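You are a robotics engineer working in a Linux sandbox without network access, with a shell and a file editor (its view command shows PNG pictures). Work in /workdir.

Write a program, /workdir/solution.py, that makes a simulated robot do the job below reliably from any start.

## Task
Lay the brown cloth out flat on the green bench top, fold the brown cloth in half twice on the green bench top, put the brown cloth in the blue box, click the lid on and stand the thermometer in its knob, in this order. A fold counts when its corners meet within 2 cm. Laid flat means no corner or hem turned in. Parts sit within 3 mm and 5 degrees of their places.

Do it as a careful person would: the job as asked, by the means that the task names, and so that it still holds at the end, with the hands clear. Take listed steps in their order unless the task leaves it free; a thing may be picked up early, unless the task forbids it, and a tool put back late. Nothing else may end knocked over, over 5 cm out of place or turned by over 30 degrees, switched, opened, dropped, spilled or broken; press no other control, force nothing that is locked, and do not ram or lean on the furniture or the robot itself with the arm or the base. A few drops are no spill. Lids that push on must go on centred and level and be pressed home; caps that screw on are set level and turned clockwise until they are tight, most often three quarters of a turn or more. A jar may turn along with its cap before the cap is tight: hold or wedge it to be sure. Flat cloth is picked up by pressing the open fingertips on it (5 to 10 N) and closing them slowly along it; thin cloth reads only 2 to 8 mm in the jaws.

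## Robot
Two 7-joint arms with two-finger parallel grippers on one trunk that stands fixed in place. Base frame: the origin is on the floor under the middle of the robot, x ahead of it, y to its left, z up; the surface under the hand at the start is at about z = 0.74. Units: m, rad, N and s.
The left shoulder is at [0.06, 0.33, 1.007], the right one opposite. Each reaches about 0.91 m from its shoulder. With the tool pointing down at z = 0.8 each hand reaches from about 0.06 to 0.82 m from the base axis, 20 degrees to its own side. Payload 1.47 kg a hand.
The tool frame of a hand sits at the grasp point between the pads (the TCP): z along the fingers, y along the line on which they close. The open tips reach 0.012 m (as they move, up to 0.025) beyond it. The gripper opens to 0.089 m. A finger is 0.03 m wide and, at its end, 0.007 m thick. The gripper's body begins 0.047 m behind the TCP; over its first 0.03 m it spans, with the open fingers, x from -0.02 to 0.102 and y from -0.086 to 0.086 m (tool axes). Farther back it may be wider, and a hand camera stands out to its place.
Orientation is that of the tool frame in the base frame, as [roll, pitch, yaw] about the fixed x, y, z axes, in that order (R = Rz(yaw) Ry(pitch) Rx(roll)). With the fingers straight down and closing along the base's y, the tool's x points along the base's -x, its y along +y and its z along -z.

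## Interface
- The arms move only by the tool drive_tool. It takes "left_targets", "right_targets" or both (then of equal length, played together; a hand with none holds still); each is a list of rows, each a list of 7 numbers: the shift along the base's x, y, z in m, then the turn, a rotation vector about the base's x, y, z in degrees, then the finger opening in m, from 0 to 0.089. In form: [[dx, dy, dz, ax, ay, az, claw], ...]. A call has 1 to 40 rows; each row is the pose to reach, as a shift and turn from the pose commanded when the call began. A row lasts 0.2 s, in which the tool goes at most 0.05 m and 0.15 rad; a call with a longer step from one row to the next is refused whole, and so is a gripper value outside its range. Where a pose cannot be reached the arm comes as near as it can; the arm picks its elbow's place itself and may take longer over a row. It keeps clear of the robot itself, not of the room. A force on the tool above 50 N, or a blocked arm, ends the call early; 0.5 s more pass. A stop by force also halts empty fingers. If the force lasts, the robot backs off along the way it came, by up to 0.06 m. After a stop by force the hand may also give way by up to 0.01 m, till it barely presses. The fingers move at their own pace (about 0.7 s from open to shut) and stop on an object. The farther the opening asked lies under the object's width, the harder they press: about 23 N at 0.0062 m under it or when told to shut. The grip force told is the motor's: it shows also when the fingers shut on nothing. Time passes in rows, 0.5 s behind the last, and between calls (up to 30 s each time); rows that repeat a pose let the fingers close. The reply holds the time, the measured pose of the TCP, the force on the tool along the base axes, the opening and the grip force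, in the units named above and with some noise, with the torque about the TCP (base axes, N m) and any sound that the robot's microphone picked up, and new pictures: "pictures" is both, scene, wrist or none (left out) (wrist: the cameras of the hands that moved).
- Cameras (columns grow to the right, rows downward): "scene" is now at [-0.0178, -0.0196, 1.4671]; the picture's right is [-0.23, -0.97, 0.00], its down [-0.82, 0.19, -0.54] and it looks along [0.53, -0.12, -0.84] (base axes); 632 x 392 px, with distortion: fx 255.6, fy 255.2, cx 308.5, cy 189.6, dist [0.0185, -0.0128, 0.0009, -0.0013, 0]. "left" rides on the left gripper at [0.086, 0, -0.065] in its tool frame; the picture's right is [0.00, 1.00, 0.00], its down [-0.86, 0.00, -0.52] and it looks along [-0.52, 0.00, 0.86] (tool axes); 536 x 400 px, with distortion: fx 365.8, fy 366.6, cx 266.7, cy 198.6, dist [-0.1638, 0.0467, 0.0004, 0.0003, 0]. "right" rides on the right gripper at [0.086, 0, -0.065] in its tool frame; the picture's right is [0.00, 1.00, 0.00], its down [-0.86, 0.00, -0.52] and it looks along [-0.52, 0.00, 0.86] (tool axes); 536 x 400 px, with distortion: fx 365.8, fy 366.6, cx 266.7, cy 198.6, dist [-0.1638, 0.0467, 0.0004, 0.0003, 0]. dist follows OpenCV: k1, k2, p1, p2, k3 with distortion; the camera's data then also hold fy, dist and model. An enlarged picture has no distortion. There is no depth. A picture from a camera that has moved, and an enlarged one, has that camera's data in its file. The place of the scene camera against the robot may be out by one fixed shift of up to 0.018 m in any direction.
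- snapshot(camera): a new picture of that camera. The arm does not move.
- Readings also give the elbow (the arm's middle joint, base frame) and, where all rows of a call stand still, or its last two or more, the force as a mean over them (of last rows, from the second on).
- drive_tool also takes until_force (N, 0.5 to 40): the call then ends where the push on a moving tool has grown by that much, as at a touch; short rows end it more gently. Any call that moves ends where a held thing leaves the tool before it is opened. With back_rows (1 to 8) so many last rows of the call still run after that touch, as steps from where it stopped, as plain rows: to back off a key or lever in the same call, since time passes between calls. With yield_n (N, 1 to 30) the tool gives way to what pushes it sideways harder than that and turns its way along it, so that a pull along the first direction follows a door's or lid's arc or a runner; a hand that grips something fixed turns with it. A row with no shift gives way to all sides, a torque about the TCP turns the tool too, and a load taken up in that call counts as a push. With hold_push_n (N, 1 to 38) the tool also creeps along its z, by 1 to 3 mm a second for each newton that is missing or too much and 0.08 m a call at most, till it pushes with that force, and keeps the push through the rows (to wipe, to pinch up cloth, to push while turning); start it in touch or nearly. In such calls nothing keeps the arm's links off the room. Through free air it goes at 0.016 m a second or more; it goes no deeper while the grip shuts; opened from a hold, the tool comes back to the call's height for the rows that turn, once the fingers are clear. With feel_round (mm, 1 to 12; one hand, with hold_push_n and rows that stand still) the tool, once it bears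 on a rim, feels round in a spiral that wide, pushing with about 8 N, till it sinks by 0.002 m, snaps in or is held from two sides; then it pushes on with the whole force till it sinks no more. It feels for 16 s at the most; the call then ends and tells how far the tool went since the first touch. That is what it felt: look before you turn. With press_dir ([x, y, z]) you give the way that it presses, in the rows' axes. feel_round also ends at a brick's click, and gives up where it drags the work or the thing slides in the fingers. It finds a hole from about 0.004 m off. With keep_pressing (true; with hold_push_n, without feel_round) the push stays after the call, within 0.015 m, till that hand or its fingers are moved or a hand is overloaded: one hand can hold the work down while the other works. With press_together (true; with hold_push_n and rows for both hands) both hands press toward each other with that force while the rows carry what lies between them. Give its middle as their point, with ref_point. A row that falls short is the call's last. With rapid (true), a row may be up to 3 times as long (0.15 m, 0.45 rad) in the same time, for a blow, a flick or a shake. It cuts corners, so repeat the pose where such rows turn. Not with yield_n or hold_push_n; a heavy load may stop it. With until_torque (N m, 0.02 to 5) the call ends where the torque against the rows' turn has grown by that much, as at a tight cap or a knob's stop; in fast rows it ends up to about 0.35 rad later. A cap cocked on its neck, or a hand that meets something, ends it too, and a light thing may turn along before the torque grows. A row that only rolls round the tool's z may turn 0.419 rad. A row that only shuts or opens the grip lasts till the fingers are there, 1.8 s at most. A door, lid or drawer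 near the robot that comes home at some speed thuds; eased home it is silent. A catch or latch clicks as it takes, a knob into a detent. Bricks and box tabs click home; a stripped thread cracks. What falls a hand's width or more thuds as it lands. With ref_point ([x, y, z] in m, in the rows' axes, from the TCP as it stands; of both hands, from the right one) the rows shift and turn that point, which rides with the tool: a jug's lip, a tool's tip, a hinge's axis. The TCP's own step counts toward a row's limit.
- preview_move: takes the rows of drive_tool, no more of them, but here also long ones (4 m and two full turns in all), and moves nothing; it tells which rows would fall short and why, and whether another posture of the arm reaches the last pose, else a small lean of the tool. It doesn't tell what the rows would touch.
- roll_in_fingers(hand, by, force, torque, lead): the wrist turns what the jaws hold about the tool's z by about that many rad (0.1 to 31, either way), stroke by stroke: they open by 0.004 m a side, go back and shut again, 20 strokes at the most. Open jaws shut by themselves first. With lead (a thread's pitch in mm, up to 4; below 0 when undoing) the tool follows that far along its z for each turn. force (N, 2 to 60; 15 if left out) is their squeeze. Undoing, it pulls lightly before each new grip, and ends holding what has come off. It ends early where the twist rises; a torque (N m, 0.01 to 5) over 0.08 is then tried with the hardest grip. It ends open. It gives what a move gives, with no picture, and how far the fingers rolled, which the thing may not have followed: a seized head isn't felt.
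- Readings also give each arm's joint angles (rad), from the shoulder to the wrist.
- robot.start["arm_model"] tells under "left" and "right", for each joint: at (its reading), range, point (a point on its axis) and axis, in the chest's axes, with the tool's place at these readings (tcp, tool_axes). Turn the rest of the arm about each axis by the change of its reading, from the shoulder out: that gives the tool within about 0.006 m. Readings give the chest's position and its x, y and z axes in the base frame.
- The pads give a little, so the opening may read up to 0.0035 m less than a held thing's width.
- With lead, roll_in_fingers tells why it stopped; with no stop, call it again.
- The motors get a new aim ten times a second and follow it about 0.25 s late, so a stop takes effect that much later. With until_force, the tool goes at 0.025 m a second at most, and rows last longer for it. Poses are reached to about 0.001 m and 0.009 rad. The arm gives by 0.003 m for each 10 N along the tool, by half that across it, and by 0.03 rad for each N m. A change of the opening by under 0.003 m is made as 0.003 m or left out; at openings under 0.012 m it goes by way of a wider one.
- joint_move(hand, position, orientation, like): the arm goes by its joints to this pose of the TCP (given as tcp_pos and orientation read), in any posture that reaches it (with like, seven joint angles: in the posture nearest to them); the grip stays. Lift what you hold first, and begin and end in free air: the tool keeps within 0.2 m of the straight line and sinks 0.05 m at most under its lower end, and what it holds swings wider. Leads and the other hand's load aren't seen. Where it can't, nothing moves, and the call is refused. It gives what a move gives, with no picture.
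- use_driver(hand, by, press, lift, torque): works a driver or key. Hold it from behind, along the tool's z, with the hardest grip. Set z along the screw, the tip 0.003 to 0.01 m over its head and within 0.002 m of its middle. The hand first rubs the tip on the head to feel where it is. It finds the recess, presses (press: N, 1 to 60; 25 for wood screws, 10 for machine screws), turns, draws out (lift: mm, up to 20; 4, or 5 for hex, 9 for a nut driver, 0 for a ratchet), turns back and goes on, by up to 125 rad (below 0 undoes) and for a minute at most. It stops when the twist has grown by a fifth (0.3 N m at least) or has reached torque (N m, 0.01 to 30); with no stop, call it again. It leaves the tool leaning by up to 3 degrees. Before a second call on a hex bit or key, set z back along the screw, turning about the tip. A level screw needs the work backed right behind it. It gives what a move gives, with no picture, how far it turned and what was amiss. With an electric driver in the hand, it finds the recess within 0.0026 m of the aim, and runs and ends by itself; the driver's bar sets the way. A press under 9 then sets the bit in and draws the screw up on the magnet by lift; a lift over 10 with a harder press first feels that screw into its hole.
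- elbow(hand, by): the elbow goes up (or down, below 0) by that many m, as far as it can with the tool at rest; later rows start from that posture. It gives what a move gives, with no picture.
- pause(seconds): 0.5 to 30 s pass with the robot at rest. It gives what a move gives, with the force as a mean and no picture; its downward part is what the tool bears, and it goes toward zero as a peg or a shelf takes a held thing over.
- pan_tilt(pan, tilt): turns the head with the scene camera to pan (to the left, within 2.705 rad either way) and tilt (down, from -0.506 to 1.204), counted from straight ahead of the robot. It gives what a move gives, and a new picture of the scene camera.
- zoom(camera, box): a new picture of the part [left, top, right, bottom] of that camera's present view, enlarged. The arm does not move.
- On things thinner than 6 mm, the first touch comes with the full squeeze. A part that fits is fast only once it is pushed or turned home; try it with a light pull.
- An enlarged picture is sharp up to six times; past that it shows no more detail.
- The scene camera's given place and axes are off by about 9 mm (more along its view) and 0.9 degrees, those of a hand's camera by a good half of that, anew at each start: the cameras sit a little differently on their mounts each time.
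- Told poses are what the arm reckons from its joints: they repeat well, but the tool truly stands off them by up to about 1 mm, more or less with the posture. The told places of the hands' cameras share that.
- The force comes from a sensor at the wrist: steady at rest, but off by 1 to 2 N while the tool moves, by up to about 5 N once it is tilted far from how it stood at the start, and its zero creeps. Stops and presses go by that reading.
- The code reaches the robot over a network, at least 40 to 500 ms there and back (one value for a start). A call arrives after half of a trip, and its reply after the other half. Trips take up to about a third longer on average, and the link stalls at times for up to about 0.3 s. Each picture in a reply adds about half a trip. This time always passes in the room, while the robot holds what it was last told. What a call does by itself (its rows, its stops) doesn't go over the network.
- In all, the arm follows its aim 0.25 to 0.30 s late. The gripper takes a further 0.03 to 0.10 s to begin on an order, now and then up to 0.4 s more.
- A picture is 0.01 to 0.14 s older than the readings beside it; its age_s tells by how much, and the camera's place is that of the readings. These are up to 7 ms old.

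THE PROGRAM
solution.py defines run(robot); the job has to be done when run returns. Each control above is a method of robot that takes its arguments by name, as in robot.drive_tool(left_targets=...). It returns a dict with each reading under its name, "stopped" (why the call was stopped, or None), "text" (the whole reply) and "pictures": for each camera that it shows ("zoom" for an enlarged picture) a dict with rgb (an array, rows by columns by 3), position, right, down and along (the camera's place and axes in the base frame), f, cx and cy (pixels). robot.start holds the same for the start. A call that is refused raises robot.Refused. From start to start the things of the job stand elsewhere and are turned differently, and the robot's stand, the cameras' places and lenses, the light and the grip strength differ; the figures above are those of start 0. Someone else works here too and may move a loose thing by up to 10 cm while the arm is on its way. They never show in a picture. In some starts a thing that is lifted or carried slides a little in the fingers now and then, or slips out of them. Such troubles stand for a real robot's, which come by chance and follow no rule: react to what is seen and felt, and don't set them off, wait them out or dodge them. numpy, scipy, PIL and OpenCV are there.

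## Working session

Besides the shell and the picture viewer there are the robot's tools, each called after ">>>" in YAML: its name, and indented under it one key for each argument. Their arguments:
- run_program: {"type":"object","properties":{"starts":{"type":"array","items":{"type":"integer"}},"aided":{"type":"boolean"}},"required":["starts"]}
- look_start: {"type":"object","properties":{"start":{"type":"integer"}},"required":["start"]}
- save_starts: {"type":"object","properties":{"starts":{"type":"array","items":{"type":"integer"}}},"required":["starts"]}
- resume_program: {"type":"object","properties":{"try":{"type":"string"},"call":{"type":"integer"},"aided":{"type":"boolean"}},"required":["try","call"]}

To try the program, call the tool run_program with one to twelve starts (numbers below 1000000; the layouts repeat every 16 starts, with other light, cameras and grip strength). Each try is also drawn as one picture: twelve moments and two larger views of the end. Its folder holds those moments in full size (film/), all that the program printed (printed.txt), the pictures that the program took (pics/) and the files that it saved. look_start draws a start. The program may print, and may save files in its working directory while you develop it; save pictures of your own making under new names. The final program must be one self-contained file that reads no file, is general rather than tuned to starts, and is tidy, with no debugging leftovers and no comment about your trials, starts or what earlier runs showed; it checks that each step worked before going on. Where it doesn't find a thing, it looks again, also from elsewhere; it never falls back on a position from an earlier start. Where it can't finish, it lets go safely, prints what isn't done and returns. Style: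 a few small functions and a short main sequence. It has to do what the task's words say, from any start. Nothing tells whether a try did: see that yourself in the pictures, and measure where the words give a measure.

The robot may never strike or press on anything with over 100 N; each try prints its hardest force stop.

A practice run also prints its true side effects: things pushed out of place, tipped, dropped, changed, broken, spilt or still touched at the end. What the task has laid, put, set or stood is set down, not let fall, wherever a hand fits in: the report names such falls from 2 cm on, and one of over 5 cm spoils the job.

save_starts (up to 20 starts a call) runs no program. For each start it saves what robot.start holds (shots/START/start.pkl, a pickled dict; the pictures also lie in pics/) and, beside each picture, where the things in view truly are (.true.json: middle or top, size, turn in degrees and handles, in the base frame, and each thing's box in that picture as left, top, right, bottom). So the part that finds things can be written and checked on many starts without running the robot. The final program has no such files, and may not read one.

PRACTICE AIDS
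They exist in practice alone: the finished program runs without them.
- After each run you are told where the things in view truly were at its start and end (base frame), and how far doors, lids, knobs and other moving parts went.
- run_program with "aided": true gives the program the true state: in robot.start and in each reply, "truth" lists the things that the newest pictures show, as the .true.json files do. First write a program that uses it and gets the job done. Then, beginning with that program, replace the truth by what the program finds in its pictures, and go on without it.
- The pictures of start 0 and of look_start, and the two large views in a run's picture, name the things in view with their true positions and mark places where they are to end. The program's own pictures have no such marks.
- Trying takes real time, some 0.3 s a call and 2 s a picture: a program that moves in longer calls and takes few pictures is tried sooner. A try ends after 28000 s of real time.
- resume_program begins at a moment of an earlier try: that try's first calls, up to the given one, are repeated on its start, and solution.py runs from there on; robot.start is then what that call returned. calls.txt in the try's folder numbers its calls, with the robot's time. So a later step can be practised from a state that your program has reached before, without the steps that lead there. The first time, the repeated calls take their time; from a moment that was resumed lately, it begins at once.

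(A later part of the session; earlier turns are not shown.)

```bash
cd /workdir && wc -l dev/*.py && cat dev/core.py dev/dbg.py
```

```text
    12 dev/_e.py
   429 dev/cloth.py
   139 dev/cloth_old.py
   212 dev/core.py
    45 dev/dbg.py
    25 dev/e1.py
    12 dev/e10.py
     9 dev/e11.py
    23 dev/e12.py
    26 dev/e13.py
    36 dev/e14.py
     6 dev/e15.py
    11 dev/e16.py
    24 dev/e17.py
    26 dev/e18.py
    22 dev/e19.py
    30 dev/e2.py
    22 dev/e3.py
    33 dev/e4.py
    23 dev/e5.py
    27 dev/e6.py
    27 dev/e7.py
    20 dev/e8.py
    40 dev/e9.py
    92 dev/fold.py
   139 dev/job.py
    33 dev/kin.py
    67 dev/lib0.py
   141 dev/lid.py
    11 dev/m1.py
    11 dev/m2.py
    12 dev/m3.py
    18 dev/off.py
   104 dev/outline.py
   132 dev/survey.py
    29 dev/t_cal.py
    30 dev/t_cal2.py
    13 dev/t_tips.py
   167 dev/thermo.py
   145 dev/vision.py
    17 dev/x1.py
  2440 total
import contextlib
import itertools
import re
import cv2
import numpy as np
from types import SimpleNamespace
from scipy.ndimage import gaussian_filter1d, maximum_filter1d
from scipy.optimize import least_squares
from scipy.spatial.transform import Rotation as Rot

BENCH = 0.74
SIDE = {"left": 1, "right": -1}          # the sign of y on each hand's own side
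SHOULDER = {hand: np.array([0.06, 0.33 * sign]) for hand, sign in SIDE.items()}
OPEN = 0.089
UP = np.array([0, 0, 1.0])
HOME_JOINTS = [0.6, -0.75, -0.6, 2.15, -0.4, 1.6, -1.5]
DOWN = Rot.from_euler("xyz", [np.pi, 0, np.pi])


class Failed(Exception):
    """A step could not be done."""


def unit(v):
    return np.asarray(v, float) / np.linalg.norm(v)


def heading(v):
    return np.degrees(np.arctan2(v[1], v[0]))


def direction(angle):
    return np.array([np.cos(np.radians(angle)), np.sin(np.radians(angle))])


def across(v):
    return np.array([-v[1], v[0]])


def wrapped(angle, period=360):
    return (angle + period / 2) % period - period / 2


def at(xy, z):
    return np.array([xy[0], xy[1], z], float)


# ------------------------------------------------------------------ motion

class Pose:
    """A hand's place, yaw (0: camera toward the robot), lean of the fingers (degrees along x, y) and opening."""

    def __init__(self, pos, yaw, lean=(0, 0), grip=OPEN):
        self.pos, self.yaw, self.lean, self.grip = np.array(pos, float), yaw, np.array(lean, float), grip

    def but(self, **changes):
        return Pose(**{**vars(self), **changes})

    def moved(self, shift, **changes):
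        return self.but(pos=self.pos + shift, **changes)

    def toward(self, other, part):
        return Pose(**{k: v + part * (vars(other)[k] - v) for k, v in vars(self).items()})

    @property
    def rot(self):
        swing = Rot.from_rotvec([self.lean[1], -self.lean[0], 0], degrees=True)
        return swing * Rot.from_euler("z", self.yaw, degrees=True) * DOWN

    def point(self, local):
        """Where a point given in the tool's axes is."""
        return self.pos + self.rot.apply(local)

    def placing(self, local, goal):
        """This pose shifted so that a point given in the tool's axes is at the goal."""
        return self.moved(goal - self.point(local))


def leaning(point, yaw, lean, grip, depth):
    """The pose with this point so far beyond the TCP, the fingers leaning by so much toward the camera's side."""
    return Pose(point, yaw, lean * direction(yaw + 180), grip).placing([0, 0, depth], point)


def wrist_yaw(hand, yaw):
    """The same yaw, within the range through which this wrist turns freely."""
    middle = 150 * SIDE[hand]
    return wrapped(yaw - middle) + middle


def stretch_of(hand, point):
    return np.linalg.norm(point[:2] - SHOULDER[hand])


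def reach_lean(hand, point):
    """How far the fingers must point away from the shoulder to reach a point."""
    upright = 0.69 - 2.0 * max(point[2] - 0.9, 0) ** 2
    return unit(point[:2] - SHOULDER[hand]) * np.clip((stretch_of(hand, point) - upright) / 0.0038, 0, 45)


def above(hand, pose):
    """The pose from which the hand comes down to this one."""
    pos = at(pose.pos, max(pose.pos[2], 0.925))
    return pose.but(pos=pos, lean=max(pose.lean, reach_lean(hand, pos), key=np.linalg.norm))


def pose_of(hand, pos, rot, grip=OPEN):
    z = rot.apply([0, 0, 1])
    lean = z[:2] / max(np.linalg.norm(z[:2]), 1e-9) * np.degrees(np.arctan2(np.linalg.norm(z[:2]), -z[2]))
    twist = Pose(pos, 0, lean).rot.inv() * rot
    return Pose(pos, wrist_yaw(hand, -np.degrees(twist.as_rotvec()[2])), lean, grip)


class Rig:
    """Moves the hands through absolute poses, takes pictures and keeps the newest readings."""

    def __init__(self, robot):
        self.robot, self.last, self.sounds = robot, robot.start, []
        self.grip = {hand: OPEN for hand in SIDE}
        self.mounts = {camera: np.zeros(6) for camera in ("left", "right", "scene")}

    def call(self, name, **args):
        self.last = {**self.last, **getattr(self.robot, name)(**args)}
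        self.sounds += [line for line in self.last["text"].splitlines() if line.startswith("heard")]
        dbg_call(self, name, args)  #DBG
        return self.last

    def pose(self, hand):
        rot = Rot.from_euler("xyz", self.last[hand + "_orientation"])
        return pose_of(hand, self.last[hand + "_tcp_pos"], rot, self.grip[hand])

    def force(self, hand):
        return np.array(self.last[hand + "_contact_force"], float)

    def width(self, hand):
        return self.last[hand + "_grip_width"]

    def steps(self, paths, step, turn):
        """Cuts equally long lists of poses, one for each hand, into short steps; the present poses come first."""
        paths = {h: [self.pose(h)] + (p if isinstance(p, list) else [p]) for h, p in paths.items()}
        steps = [{h: p[0] for h, p in paths.items()}]
        for k in range(1, len(next(iter(paths.values())))):
            legs = {h: (p[k - 1], p[k]) for h, p in paths.items()}
            count = int(max(1 + max(np.linalg.norm(b.pos - a.pos) / step,
                                    np.radians(abs(b.yaw - a.yaw) + np.linalg.norm(b.lean - a.lean)) / turn)
                            for a, b in legs.values()))
            steps += [{h: a.toward(b, (i + 1) / count) for h, (a, b) in legs.items()} for i in range(count)]
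        return steps

    def targets(self, steps):
        return {h + "_targets": [self.row(origin, s[h]) for s in steps[1:]] for h, origin in steps[0].items()}

    def move(self, paths, step=0.04, turn=0.14, rest=0, **options):
        """Moves the hands through their poses, also past one that they only just miss; gives the reason if it is stopped."""
        steps = self.steps(paths, step, turn)
        steps += steps[-1:] * rest
        while len(steps) > 1:
            self.grip.update({h: p.grip for h, p in steps[:41][-1].items()})
            reply = self.call("drive_tool", **self.targets(steps[:41]), **options)
            short = re.search(r"row (\d+): .* short by ([\d.]+) m", reply["text"])
            left = steps[1 + (int(short[1]) if short else 40):]
            if reply["stopped"] or not left or short and float(short[2]) > 0.015:
                break
            steps = self.steps({h: [s[h] for s in left] for h in paths}, step, turn)
        return self.last["stopped"]

    def reaches(self, paths):
        """Whether the arms could follow these paths."""
        text = self.robot.preview_move(**self.targets(self.steps(paths, 0.15, 0.8)))["text"]
        dbg("   PREVIEW", text[:300].replace("\n", " "))  #DBG
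        return all(float(short) < 0.004 for short in re.findall(r"short by ([\d.]+) m", text))

    @staticmethod
    def row(origin, pose):
        turn = (pose.rot * origin.rot.inv()).as_rotvec(degrees=True)
        return [float(v) for v in (*(pose.pos - origin.pos), *turn, np.clip(pose.grip, 0, OPEN))]

    def home(self, hand):
        return Pose([0.35, 0.44 * SIDE[hand], 1.1], 90 * SIDE[hand])

    def reset_posture(self, hand):
        goal = self.home(hand)
        with contextlib.suppress(self.robot.Refused):
            self.call("joint_move", hand=hand, position=goal.pos.tolist(),
                      orientation=goal.rot.as_euler("xyz").tolist(), like=HOME_JOINTS)

    def look(self, camera):
        return View(self.call("snapshot", camera=camera)["pictures"][camera], camera, self.mounts[camera])

    def zoom(self, view, points):
        """An enlarged picture of the part of a present view that shows these points."""
        pixels, size = view.pixels(points), view.rgb.shape[1::-1]
        low, high = np.clip(pixels.min(0), 0, np.subtract(size, 40)), np.clip(pixels.max(0), 40, size)
        picture = self.call("zoom", camera=view.camera, box=[int(v) for v in (*low, *high)])["pictures"]["zoom"]
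        return View(picture, view.camera, self.mounts[view.camera])

    def go(self, paths, **options):
        """A move that has to arrive."""
        if self.move(paths, **options):
            raise Failed("a move was cut short: " + self.last["stopped"])
        for hand, path in paths.items():
            if np.linalg.norm(self.pose(hand).pos - (path[-1] if isinstance(path, list) else path).pos) > 0.018:
                raise Failed("the %s hand fell short of its aim" % hand)

    def park(self, *hands):
        """Raises the hands and takes them out of the scene camera's view, in their home posture."""
        hands = hands or SIDE
        self.move({h: [above(h, self.pose(h)), self.home(h)] for h in hands}, step=0.048)
        for hand in hands:
            if np.linalg.norm(self.pose(hand).pos - self.home(hand).pos) > 0.02:
                self.move({hand: [above(hand, self.pose(hand)), self.home(hand)]})
            if np.abs(np.subtract(self.last[hand + "_joint angles"], HOME_JOINTS)).max() > 0.6:
                self.reset_posture(hand)

# ---- debug
import time as _time, pickle as _pickle
_T0=_time.time(); TRUTH={}; _N=[0]
np.set_printoptions(precision=4,suppress=True,linewidth=200)
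def dbg(*a):
    with open('log.txt','a') as f: print(*a,file=f)
def dbg_truth(r):
    for t in r.get('truth',[]) or []:
        if 'centre' in t or t['name'] not in TRUTH: TRUTH[t['name']]=t
def dbg_call(s,name,args):
    r=s.last; dbg_truth(r)
    import sys
    f=sys._getframe(2); names=[]
    while f and len(names)<3 and f.f_code.co_name!='run':
        if f.f_code.co_name not in('move','call'): names.append(f.f_code.co_name)
        f=f.f_back
    o=f"[{s.robot._n}] {'<'.join(names)} {name if name!='drive_tool' else ''} t={r['time_s']:.1f}"
    for h in('left','right'):
        if h+'_targets' in args or args.get('hand')==h:
            p=s.pose(h)
            o+=f" | {h[0]} {r[h+'_tcp_pos']} y{p.yaw:.0f} l{np.round(p.lean).astype(int).tolist()} F{r[h+'_contact_force']} w{r[h+'_grip_width']}"+(f" q{np.round(r[h+'_joint angles'],1).tolist()}" if 'park' in names or 'reach' in (r['stopped'] or '') else '')
    extra=[l.replace("the force on the tool changed by as much as was asked; the commanded pose now lies on the row's line, as far along as the tool got","FORCE").replace("out of reach, approached as far as the arm can","SHORT").replace("; it has an f, cx and cy of its own","")[:260] for l in r['text'].split('\n') if not l.startswith(('left_','right_','time_s','chest','head pan','left joints','right joints'))]
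    dbg(o,*extra)
def dbg_save(name,obj):
    _N[0]+=1
    obj=[dict(rgb=o.rgb,told=o.told,lens=o.lens,dist=o.dist,pos=o.pos,axes=o.axes,camera=o.camera) if type(o).__name__=='View' else o for o in obj]
    with open(f'{_N[0]:03d}_{name}.pkl','wb') as f: _pickle.dump(obj,f)
def dbg_cloth(tag=''):
    c=TRUTH.get('brown cloth')
    if c:
        k=np.array(c['own_corners']); d=[int(1000*np.linalg.norm(k[i]-k[j])) for i,j in ((0,1),(1,2),(2,3),(3,0),(0,2),(1,3))]
        dbg('   TRUE cloth',tag,c['own_corners'] if not tag else '',c['lies_open'],c['top_z'],'d',d)

def dbg_state(rig,world):
    dbg('STATE',repr({'world':{k:np.asarray(v).tolist() for k,v in vars(world).items() if k!='tried'},'mounts':{k:v.tolist() for k,v in rig.mounts.items()}}))
def dbg_resume(robot,S):
    rig=Rig(robot); dbg_truth(robot.start); rig.mounts={k:np.array(v) for k,v in S['mounts'].items()}
    for h in SIDE:
        rig.grip[h]=0.0 if robot.start[h+'_gripper_force']>5 else min(OPEN,robot.start[h+'_grip_width'])
    return rig,SimpleNamespace(**{k:np.array(v) for k,v in S['world'].items()})

def dbg_true(name):
    t=TRUTH.get({'box':'blue box','lid':'white lid','stand':'thermometer stand'}.get(name,name))
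    return (t.get('centre'),t.get('yaw'),t.get('tilt')) if t else ''
```

```bash
cd /workdir && cat dev/cloth.py
```

```text
# ------------------------------------------------------------------ handling the cloth

CLOTH = 0.32
TIP = 0.025            # how far nearly shut fingertips reach beyond the TCP
HEAP = 0.55 * CLOTH ** 2    # under this area the cloth is a heap


def see_cloth(rig, world):
    """The cloth's shape in an enlarged scene picture."""
    scene = rig.look("scene")
    found = blobs(scene.mask("brown") & grown(scene.region([at(p, BENCH) for p in world.bench]), 8), 100)
    if not found:
        raise Failed("the cloth is not in view")
    points = scene.on_plane(found[0], BENCH)
    view = rig.zoom(scene, [at(p, BENCH) for d in range(0, 360, 90) for p in points + 0.025 * direction(d)])
    cloth = shape_of(view, cloth_outline(view))
    dbg_cloth(); dbg_save("cloth", (view, cloth.line, TRUTH.get("brown cloth")))  #DBG
    dbg("   SEEN sides", cloth.sides, "blunt %.4f dent %.4f bulge %.4f area %.3f" % (cloth.blunt, cloth.dent, cloth.bulge, cloth.area / CLOTH ** 2))  #DBG
    return cloth


def footprint(pose):
    """The hand and its camera, seen from above, as points round their outline."""
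    half = 0.048 + pose.grip / 2
    shape = [(-0.04, -0.03), (-0.02, -half), (0.02, -half), (0.112, -0.025), (0.112, 0.025), (0.02, half),
             (-0.02, half), (-0.04, 0.03)]
    return pose.rot.apply([(x, y, -0.07) for x, y in shape])[:, :2] + pose.pos[:2]


def nip(point, closing, jaw=0.036, turn=0.0, slide=(0, 0), rock=(0, 0), again=(0, 0), plies=2):
    """A pinch: where, along which line and how wide; how the hand is to turn later, slides and rocks as it shuts and
    shifts for another try; and how many plies it has to catch."""
    return SimpleNamespace(point=point, closing=closing, jaw=jaw, turn=turn, slide=np.array(slide, float), rock=np.array(rock, float),
                           again=np.array(again, float), plies=plies, aside=np.zeros(2), pose=None)


def waiting(pose, lean):
    """The pose in which a hand that has pinched leans out of the other one's way."""
    return pose.but(lean=lean, grip=0.0).placing([0, 0, TIP], pose.point([0, 0, TIP]) + 0.025 * UP) if lean.any() else pose


def tilted(hand, point, yaw, jaw):
    """The pose with both fingertips on the bench at this point, tilted about the closing line as the reach calls for."""
    share = direction(yaw + 180) @ unit(point - SHOULDER[hand])
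    tilt = np.clip(max(stretch_of(hand, point) - 0.7, 0) / 0.0043 / share, -60, 60)
    return leaning(at(point, BENCH + abs(tilt) / 4500), yaw, tilt, jaw, TIP), tilt


def aim(world, nips):
    """Gives each pinch its pose, turned off its line no more than clearance needs; returns a cost."""
    box = solid("box", world.box)
    options = []
    for hand, n in nips.items():
        options.append([])
        for off, flip in itertools.product((0, 15, -15, 30, -30, 45, -45, 90), (90, -90)):
            pose, tilt = tilted(hand, n.point, wrist_yaw(hand, heading(n.closing) + flip + off), n.jaw)
            twist = max(abs(yaw - 150 * SIDE[hand]) for yaw in (pose.yaw, pose.yaw + n.turn))
            cost = abs(off) / 45 + abs(pose.yaw + n.turn - 90 * SIDE[hand]) / 400 + max(0, twist - 160) / 5
            cost += abs(tilt) / 60 + max(0, tilt - 33, -tilt - 12)
            room = min(gap(footprint(p), box) for p in (pose, waiting(pose, n.aside)))
            options[-1].append((cost + 200 * max(0, 0.012 - room), pose, footprint(waiting(pose, n.aside))))

    def total(choice):
        near = gap(choice[0][2], choice[1][2]) if len(choice) > 1 else 1
        return sum(c[0] for c in choice) + 200 * max(0, 0.012 - near)

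    best = min(itertools.product(*options), key=total)
    for n, (_, pose, _) in zip(nips.values(), best):
        n.pose = pose
    return total(best)


def press(rig, strokes, force, rows, **options):
    """Keeps the fingertips pressed down while each hand goes from its first pose to its second, by these parts."""
    rig.call("drive_tool", hold_push_n=force, press_dir=[0, 0, -1], **options,
             pictures="wrist" if P.get("pics") else "none",  #DBG
             **{h + "_targets": [rig.row(start, start.toward(end, part)) for part in rows] for h, (start, end) in strokes.items()})
    rig.grip.update({h: end.grip for h, (_, end) in strokes.items()})


def holds(rig, hand, plies=1):
    return rig.width(hand) > 0.0009 * plies


def hover(rig, nips, cloth=None):
    """Brings the hands over their pinches; makes sure that the cloth, if given, still lies as it was seen."""
    rig.go({h: [above(h, n.pose), n.pose.moved([0, 0, 0.04])] for h, n in nips.items()})
    if cloth:
        scene = rig.look("scene")
        known = grown(scene.region([at(p, BENCH) for p in cloth.line]), 3)
        near = scene.region(slab(np.r_[cloth.line.mean(0), 0], CLOTH + 0.15, BENCH))
        stray = grown(scene.mask("brown") & near & ~known, -1).sum()
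        dbg("   stray", stray); dbg_cloth("hover")  #DBG
        if stray > 40:
            raise Failed("the cloth has been moved")


def pinch(rig, nips, tries=3):
    """Presses the open fingertips on the cloth, closes them along it and lifts; tries again where too little stays."""
    grips = {h: (n.pose, n.slide) for h, n in nips.items()}
    for force in (8, 10, 10)[:tries]:
        rig.go({h: [pose.moved(dz * UP) for dz in (0.025, 0.005)] for h, (pose, _) in grips.items()}, step=0.012)
        press(rig, {h: (pose, pose) for h, (pose, _) in grips.items()}, force, [0] * 7)
        count = 12 if any(slide.any() for _, slide in grips.values()) else 7
        press(rig, {h: (pose, pose.but(lean=pose.lean + nips[h].rock, grip=0.0).placing([0, 0, TIP], pose.point([0, 0, TIP]) + at(slide, 0)))
                    for h, (pose, slide) in grips.items()}, force, np.r_[1:count + 1, count] / count)
        rig.move({h: rig.pose(h).moved(0.02 * UP) for h in grips}, step=0.012, rest=1,
                 pictures="wrist" if P.get("pics") else "none",  #DBG
                 )
        grips = {h: (pose.moved(at(slide + nips[h].again, 0), grip=pose.grip + 0.006), np.zeros(2))
                 for h, (pose, slide) in grips.items() if not holds(rig, h, nips[h].plies)}
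        if not grips:
            return
    raise Failed("the fingers do not catch the cloth")


class Hang:
    """The cloth hanging from the hands that have pinched it; it is moved by the middle between their fingertips."""

    def __init__(self, rig, nips, turn=0.0, lean_apart=True):
        self.rig, self.nips, self.turn, self.lean_apart = rig, nips, turn, lean_apart and len(nips) > 1
        self.yaws = {h: rig.pose(h).yaw for h in nips}
        self.middle = np.mean(self.tips(), axis=0)
        self.sides = {h: heading(tip - self.middle) for h, tip in zip(nips, self.tips())}
        self.half = np.linalg.norm(self.tips()[0] - self.middle) - 0.002

    def tips(self):
        return [self.rig.pose(h).point([0, 0, TIP])[:2] for h in self.nips]

    def poses(self, xy, z, part=1.0, slack=0.0):
        """The hands' poses with this part of the turn made; where they are close, they lean apart."""
        poses, apart = {}, np.clip(500 * (0.09 - self.half), 0, 20) * self.lean_apart
        for hand, n in self.nips.items():
            side = direction(self.sides[hand] + part * self.turn)
            tip = at(xy + (self.half - slack) * side, z)
            lean = reach_lean(hand, tip + [0, 0, TIP]) - apart * side
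            poses[hand] = Pose(tip, self.yaws[hand] + part * n.turn, lean, 0.0).placing([0, 0, TIP], tip)
        return poses

    def through(self, *steps, **options):
        """Moves through these steps, and makes sure that every hand still holds the cloth."""
        poses = [self.poses(*step) for step in steps]
        self.rig.go({h: [p[h] for p in poses] for h in self.nips}, **options,
                    pictures="both" if P.get("pics") else "none",  #DBG
                    )
        if not all(holds(self.rig, h) for h in self.nips):
            raise Failed("the cloth has slipped out of the fingers")

    def lift(self, goal, z):
        """Lifts straight up at first, then goes on toward the goal while it turns; far out the hands leave slack."""
        low, slack = min(z - 0.04, BENCH + 0.14), np.clip(self.half - 0.1, 0, 0.012) * (z > BENCH + 0.25)
        self.through(*[(self.middle + k * (goal - self.middle), low + min(1, 1.5 * k) * (z - low), k, k * slack)
                       for k in (0, 0.25, 0.5, 0.75, 1)], step=0.025, rest=2)

    def tauten(self, xy, z, widest, part=1.0):
        """Draws the hands apart till the cloth between them is taut; tells whether they felt that."""
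        self.half = max(widest, self.half + 0.006)
        taut = self.rig.move(self.poses(xy, z, part), step=0.003, until_force=1.6)
        self.half = np.linalg.norm(np.subtract(*self.tips())) / 2 - 0.002
        dbg("half", self.half)  #DBG
        return bool(taut)

    def lay(self, start, end, length, height):
        """Sweeps the lower edge onto the bench at `start`, so that it trails, and lays the rest down toward `end`."""
        way, drag = unit(end - start), np.linalg.norm(end - start) - length
        sweep = min(0.035, drag / 2)
        self.through((start + way * 0.005, BENCH + length + 0.003), (start + way * 2.4 * sweep, BENCH + length - sweep),
                     (end - way * 0.035, BENCH + height + 0.015), (end, BENCH + height), step=0.02)


def lay_out(rig, world, nips, turn, over_edge):
    """Lifts the pinched cloth till it hangs, and lays it down toward the robot, or away from it: then it is let down
    in front of the bench first and drawn up over the edge, which peels off what is tucked under."""
    hang, top = Hang(rig, nips, turn), BENCH + 0.315
    end = world.middle + [0.125 if over_edge else -0.125, 0]
    start = np.array([world.bench[:, 0].min() - 0.035, min(end[1], world.stand[1] - 0.22)]) if over_edge else end + [0.39, 0]
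    while start[0] > end[0] + 0.31 and any(stretch_of(h, p.pos) > 0.755 for h, p in hang.poses(start, top).items()):
        start[0] -= 0.01
    taut = False
    if hang.half < 0.09:
        hang.through((hang.middle, BENCH + 0.12, 0), step=0.025, rest=2)
        taut = hang.tauten(hang.middle, BENCH + 0.12, 0.095, 0)
    hang.lift(start, top)
    if not taut:
        hang.tauten(start, top, 0.125 if all(n.free for n in nips.values()) else 0.14)
    if over_edge:
        hang.through((start, BENCH + 0.1), (start + [0.09, 0], BENCH + 0.045), (end - [0.035, 0], BENCH + 0.027),
                     (end, BENCH + 0.012), step=0.025)
    else:
        hang.lay(start, end, 0.28, 0.012)


def brush(rig, strokes, length, height=0.0):
    """From each (start, way) one finger holds the cloth down while the other, a little raised, strokes along the way."""
    paths = {}
    for hand, (start, way) in strokes.items():
        yaw = min((wrist_yaw(hand, heading(way) + side) for side in (90, -90)),
                  key=lambda yaw: abs(yaw - rig.pose(hand).yaw) + 0.1 * abs(yaw - 90 * SIDE[hand]))
        pose = Pose([0, 0, 0], yaw, P["brush"] * way, 0.012).placing([0, 0, TIP], at(start, BENCH + height + 0.01))
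        paths[hand] = pose, pose.moved(at(way * (length - 0.012) / 2, 0), grip=length)
    rig.go({h: [pose.moved(0.04 * UP), pose.moved(0.015 * UP)] for h, (pose, _) in paths.items()}, step=0.015)
    rig.go({h: pose for h, (pose, _) in paths.items()}, step=0.008)
    press(rig, paths, 5, np.r_[[0] * 6, np.linspace(0, 1, 14)])
    rig.go({h: rig.pose(h).moved(0.05 * UP) for h in paths}, step=0.02,
           pictures="wrist" if P.get("pics") else "none",  #DBG
           )


def smooth_out(rig, nips):
    """Undoes the pinches, drawing the cloth outward; only on a free corner do the fingers press, lest they crease it."""
    down = {h: rig.pose(h).but(pos=at(rig.pose(h).pos, BENCH + TIP + (0 if n.free and not holds(rig, h, 4) else 0.012)))
            for h, n in nips.items()}
    outward = {h: -Rot.from_euler("z", n.turn, degrees=True).apply(at(n.inward * (n.jaw / 2 + 0.002), 0)) for h, n in nips.items()}
    rig.go({h: [down[h]] + [down[h].moved(k * outward[h], grip=min(1, 0.2 + k) * n.jaw) for k in np.arange(1, 7) / 6]
            for h, n in nips.items()}, step=0.006, rest=1)
    dbg("   smooth", [rig.force(h)[2] for h in nips])  #DBG
    rig.go({h: rig.pose(h).moved(0.06 * UP) for h in nips}, step=0.02)
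    if P["cbrush"] and all(n.free for n in nips.values()):
        ways = {h: unit(shift[:2]) for h, shift in outward.items()}
        brush(rig, {h: (rig.pose(h).pos[:2] - 0.03 * way, way) for h, way in ways.items()}, 0.075)


def slip_off(rig, shifts):
    """Opens the fingers a little and draws them off the standing crease, so that it falls their way."""
    poses = {h: rig.pose(h).but(grip=0.018) for h in shifts}
    rig.go(poses, rest=2,
           pictures="wrist" if P.get("pics") else "none",  #DBG
           )
    rig.move({h: [p.moved(at(shifts[h], 0.004)), p.moved(at(shifts[h], 0.05))] for h, p in poses.items()}, step=0.012)


# ------------------------------------------------------------------ spreading and folding

def corner_nip(tip, hem, slide):
    """A pinch on the diagonal of a free corner."""
    inward = unit(tip.ahead + tip.behind)
    n = nip(tip.pos + P["diag"] * inward, across(inward), P["jaw"], slide=slide * P["jaw"] / 2 * inward, again=0.004 * inward)
    n.hem, n.inward, n.free = hem, inward, True
    return n


def hem_nip(edge, hem, inward, slide):
    """A pinch just inside a hem, closing along it."""
    n = nip(edge + 0.014 * inward, hem, 0.04, slide=slide * 0.012 * hem, again=0.012 * inward)
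    n.hem, n.inward, n.free = hem, hem, False
    return n


def heap_ends(cloth):
    """Pairs of pinches at tips of a heap, each with how unlike the two ends of one hem they look."""
    line, hull = cloth.line, cv2.convexHull(np.float32(cloth.line))

    def end(tip, sense):
        if tip.doubt < 1 and abs(tip.ahead @ tip.behind) < 0.45:
            return corner_nip(tip, tip.ahead if sense > 0 else tip.behind, False)
        before, edge, after = (line[(tip.index + sense * k) % len(line)] for k in (10, 20, 30))
        return hem_nip(edge, unit(after - before), sense * across(unit(after - before)), False)

    for a, b in itertools.permutations(cloth.tips, 2):
        between = np.arange(a.index, a.index + (b.index - a.index) % len(line)) % len(line)
        notch = max(cv2.pointPolygonTest(hull, (float(x), float(y)), True) for x, y in line[between])
        if len(between) * SPACING < 0.45:
            yield (min(a.doubt, 1.8) + min(b.doubt, 1.8) + 8 * abs(len(between) * SPACING - 0.29) + 60 * notch
                   + 6 * cloth.rough[between].mean(), end(a, 1), end(b, -1))


def square_ends(world, cloth):
    """Pairs of pinches on each side of a spread cloth, with how many more lays would be needed after theirs."""
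    square, runs = square_round(cloth, world.scraped), np.arange(0, FULL, 0.005)
    hems = [unit(square[k - 3] - square[k]) for k in range(4)]

    def nearest(corner, hem):
        distances = np.linalg.norm((corner + runs[:, None] * hem)[:, None] - cloth.line, axis=2)
        return distances.min(1), distances.argmin(1)

    def end(corner, hem, inward, lack):
        depth, index = nearest(corner, hem)
        options = [(0.4 + 8 * runs[k] + 60 * max(depth[k - 4:k + 5].max() - lack, 0) + cloth.rough[index[k - 4:k + 5]].mean(),
                    hem_nip(cloth.line[index[k]], hem, inward, True)) for k in range(7, 28)]
        options += [(0.3 * tip.doubt + 8 * abs((tip.pos - corner) @ hem) + 60 * max((tip.pos - corner) @ inward - lack - 0.01, 0),
                     corner_nip(tip, hem, True)) for tip in cloth.tips
                    if abs(tip.ahead @ tip.behind) < 0.5 and unit(tip.ahead + tip.behind) @ unit(hem + inward) > 0.9]
        return min(options, key=lambda option: option[0])

    lacks = [np.median(nearest(corner, hem)[0]) for corner, hem in zip(square, hems)]
    tucked = np.clip((np.array(lacks) - 0.005) / 0.01, 0, 1)
    blunt = np.clip([(-inside(cloth, corner) - 0.009) / 0.01 for corner in square], 0, 1)
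    dbg("   tucked", [int(heading(-across(h))) for h in hems], np.round(lacks, 3), blunt.round(1), "scraped", np.round(world.scraped))  #DBG
    for k, hem in enumerate(hems):
        (first, a), (second, b) = end(square[k], hem, across(hem), lacks[k]), end(square[k - 3], -hem, across(hem), lacks[k])
        one, other = (max(tucked[side], blunt[corner] - tucked[k]) for side, corner in ((k - 1, k), (k - 3, k - 3)))
        more = max(2 * tucked[k], one + other) + one * other
        yield 0.5 * (first + second) + 1.5 * more + 0.7 * is_scraped(world, across(hem)) - 8 * lacks[k - 2], a, b


def is_scraped(world, outward):
    """Whether the hem that faces this way has been drawn over the bench's edge."""
    return any(abs(wrapped(angle - heading(outward))) < 45 for angle in world.scraped)


def hem_plans(world, cloth):
    """Ways to take the cloth by both ends of one hem, as (cost, pinches, turn, over the edge), the likeliest first."""
    pairs = [(cost + 6, a, b) for cost, a, b in heap_ends(cloth)] + (list(square_ends(world, cloth)) if cloth.area > HEAP else [])
    plans = []
    for cost, *ends in pairs:
        cost += sum(world.shun for n in ends for p in world.let_go if np.linalg.norm(n.point - p) < 0.05)
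        span = ends[0].point - ends[1].point
        if np.linalg.norm(span) < 0.09:
            continue
        for hands, over_edge in ((("left", "right"), False), (("right", "left"), True)):
            nips = {h: SimpleNamespace(**vars(n)) for h, n in zip(hands, ends)}
            turn = wrapped(90 - heading(nips["left"].point - nips["right"].point))
            for h, n in nips.items():
                n.turn = turn + wrapped(-90 * SIDE[h] - heading(n.hem) - turn)
            if np.linalg.norm(span) < 0.175:
                nips["left"].aside = 25 * unit(nips["right"].point - nips["left"].point)
            if abs(turn) < 115 and max(stretch_of(h, n.point) for h, n in nips.items()) < 0.84:
                plans.append((cost + abs(turn) / 400 - over_edge * (0.5 if cloth.area < HEAP else 5), nips, turn, over_edge))
    plans = [(cost + aim(world, nips), nips, *rest) for cost, nips, *rest in sorted(plans, key=lambda p: p[0])[:7]]
    return sorted(plans, key=lambda p: p[0])


def trail_out(rig, world, hand):
    """Lets the cloth hang from this hand alone and draws it down across the work place."""
    other = "left" if hand == "right" else "right"
    rig.move({other: rig.pose(other).but(grip=0.03)}, rest=2)
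    rig.park(other)
    hang, half = Hang(rig, {hand: nip(None, None)}), np.array([0.15, 0.15 * SIDE[hand]])
    hang.through((hang.middle, max(rig.pose(hand).pos[2], BENCH + 0.2)), (world.middle + 0.5 * half, BENCH + 0.44),
                 (world.middle + 1.1 * half, BENCH + 0.41), (world.middle - half, BENCH + 0.015), step=0.03)
    slip_off(rig, {hand: -0.1 * half})


def fetch(rig, world, cloth):
    """Takes a cloth that offers no hem by one of its tips, by feel, and lays it out at the work place."""
    options = []
    for tip, hand in itertools.product(cloth.tips, SIDE):
        inward = unit(tip.ahead + tip.behind)
        nips = {hand: nip(tip.pos + 0.03 * inward, across(inward), 0.04, again=0.012 * inward)}
        options.append((aim(world, nips) + tip.doubt + 20 * max(0, stretch_of(hand, tip.pos) - 0.68), hand, nips[hand]))
    _, hand, n = min(options, key=lambda option: option[0])
    pose = n.pose.but(lean=reach_lean(hand, n.pose.pos)).placing([0, 0, TIP], at(n.point, BENCH))
    rig.go({hand: [above(hand, pose), pose.moved(0.11 * UP)]})
    rig.move({hand: pose}, step=0.01, until_force=4)
    n.pose = rig.pose(hand)
    pinch(rig, {hand: n})
    trail_out(rig, world, hand)


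def turns(nips):
    """The groups in which the hands pinch: together, or one after the other where they are close."""
    return [{hand: nips[hand]} for hand in SIDE] if nips["left"].aside.any() else [nips]


def can_pinch(rig, nips):
    paths = {hand: [rig.pose(hand)] for hand in nips}
    for group, (hand, n) in itertools.product(turns(nips), nips.items()):
        paths[hand] += [above(hand, n.pose), waiting(n.pose, n.aside)] if hand in group else paths[hand][-1:] * 2
    return rig.reaches({hand: path[1:] for hand, path in paths.items()})


def spread_once(rig, world, cloth):
    """Hangs the cloth from a hem and lays it out."""
    plans = hem_plans(world, cloth)
    dbg("plans", [(round(c, 2), n["left"].point, n["right"].point, int(t), w) for c, n, t, w in plans[:3]])  #DBG
    for _, nips, turn, over_edge in plans:
        if can_pinch(rig, nips):
            break
    else:
        return fetch(rig, world, cloth)
    dbg("   TAKE", {h: (n.point, n.jaw, int(n.turn)) for h, n in nips.items()}, over_edge)  #DBG
    for group in turns(nips):
        hover(rig, group, cloth)
        pinch(rig, group)
        cloth = None
        if len(group) == 1 and "left" in group:
            rig.go({"left": waiting(rig.pose("left").moved(-0.015 * UP), nips["left"].aside)})
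    lay_out(rig, world, nips, turn, over_edge)
    world.scraped, world.held_far = [angle + turn for angle in world.scraped] + [180] * over_edge, over_edge
    smooth_out(rig, nips)


def is_clear(world, point):
    """Whether there is room for the fingers at this point of the bench."""
    return inset(world, point)[0] > 0.005 and all(gap(point, solid(name, getattr(world, name))) > least
                                                  for name, least in (("box", 0.055), ("lid", 0.02), ("stand", 0.02)))


def flaws(world, cloth):
    """Strokes along the weave, the longest first, for where a hem falls short although nothing is tucked under it."""
    square, runs, found = square_round(cloth, world.scraped), np.arange(0, FULL, 0.002), []
    for corner, following in zip(square, np.roll(square, -1, 0)):
        way = across(unit(corner - following))
        for point in np.linspace(corner, following, 11)[1::2]:
            within = [run for run in runs if inside(cloth, point - run * way) > 0]
            tried = any(w @ way > 0.7 and np.linalg.norm(p - point) < 0.1 for p, w in world.tried)
            if is_scraped(world, way) and not tried and within and within[0] > 0.014 and np.ptp(within) > 0.2:
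                end = next(run for run in np.r_[runs - 0.006] if is_clear(world, point - run * way) or run > within[0])
                found.append(SimpleNamespace(lack=within[0], way=way, point=point, hold=point - (within[-1] - 0.02) * way, end=point - end * way,
                                             start=point - min(2 * within[0] + 0.015, within[-1] - 0.2) * way))
    return sorted(found, key=lambda f: -f.lack)


def stroke_out(rig, world, cloth):
    """One hand holds the cloth down while the other strokes a turned-in part outward."""
    for f in flaws(world, cloth)[:4]:
        world.tried.append((f.point, f.way))
        hands = min(itertools.permutations(SIDE), key=lambda hs: max(stretch_of(hs[0], f.end), stretch_of(hs[1], f.hold)))
        nips = {hands[0]: nip(f.end, f.way, 0.004), hands[1]: nip(f.hold, across(f.way), 0.012)}
        aim(world, nips)
        end, hold = (n.pose for n in nips.values())
        start = nips[hands[0]].pose = end.moved(at(f.start - f.end, 0))
        if rig.reaches({hands[0]: [above(hands[0], start), start, end], hands[1]: [above(hands[1], hold), hold, hold]}):
            break
    else:
        raise Failed("the turned-in part is out of reach")
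    dbg("   STROKE", "stroke", "way %d lack %.3f" % (heading(f.way), f.lack), hands, f.start, f.end, f.hold)  #DBG
    hover(rig, nips, cloth)
    rig.go({h: n.pose.moved(0.006 * UP) for h, n in nips.items()}, step=0.012)
    press(rig, {hands[1]: (hold, hold)}, 12, [0] * 9, keep_pressing=True)
    press(rig, {hands[0]: (start, end)}, P["light"], np.r_[[0] * 8, np.linspace(0, 1, 24), 1])


def side_middles(cloth, toward):
    """The middles of the cloth's side that faces this way, and of the opposite one."""
    middles = (cloth.corners + np.roll(cloth.corners, -1, 0)) / 2
    first = np.argmax((middles - cloth.middle) @ toward / np.linalg.norm(middles - cloth.middle, axis=1))
    return middles[first], middles[first - 2]
```

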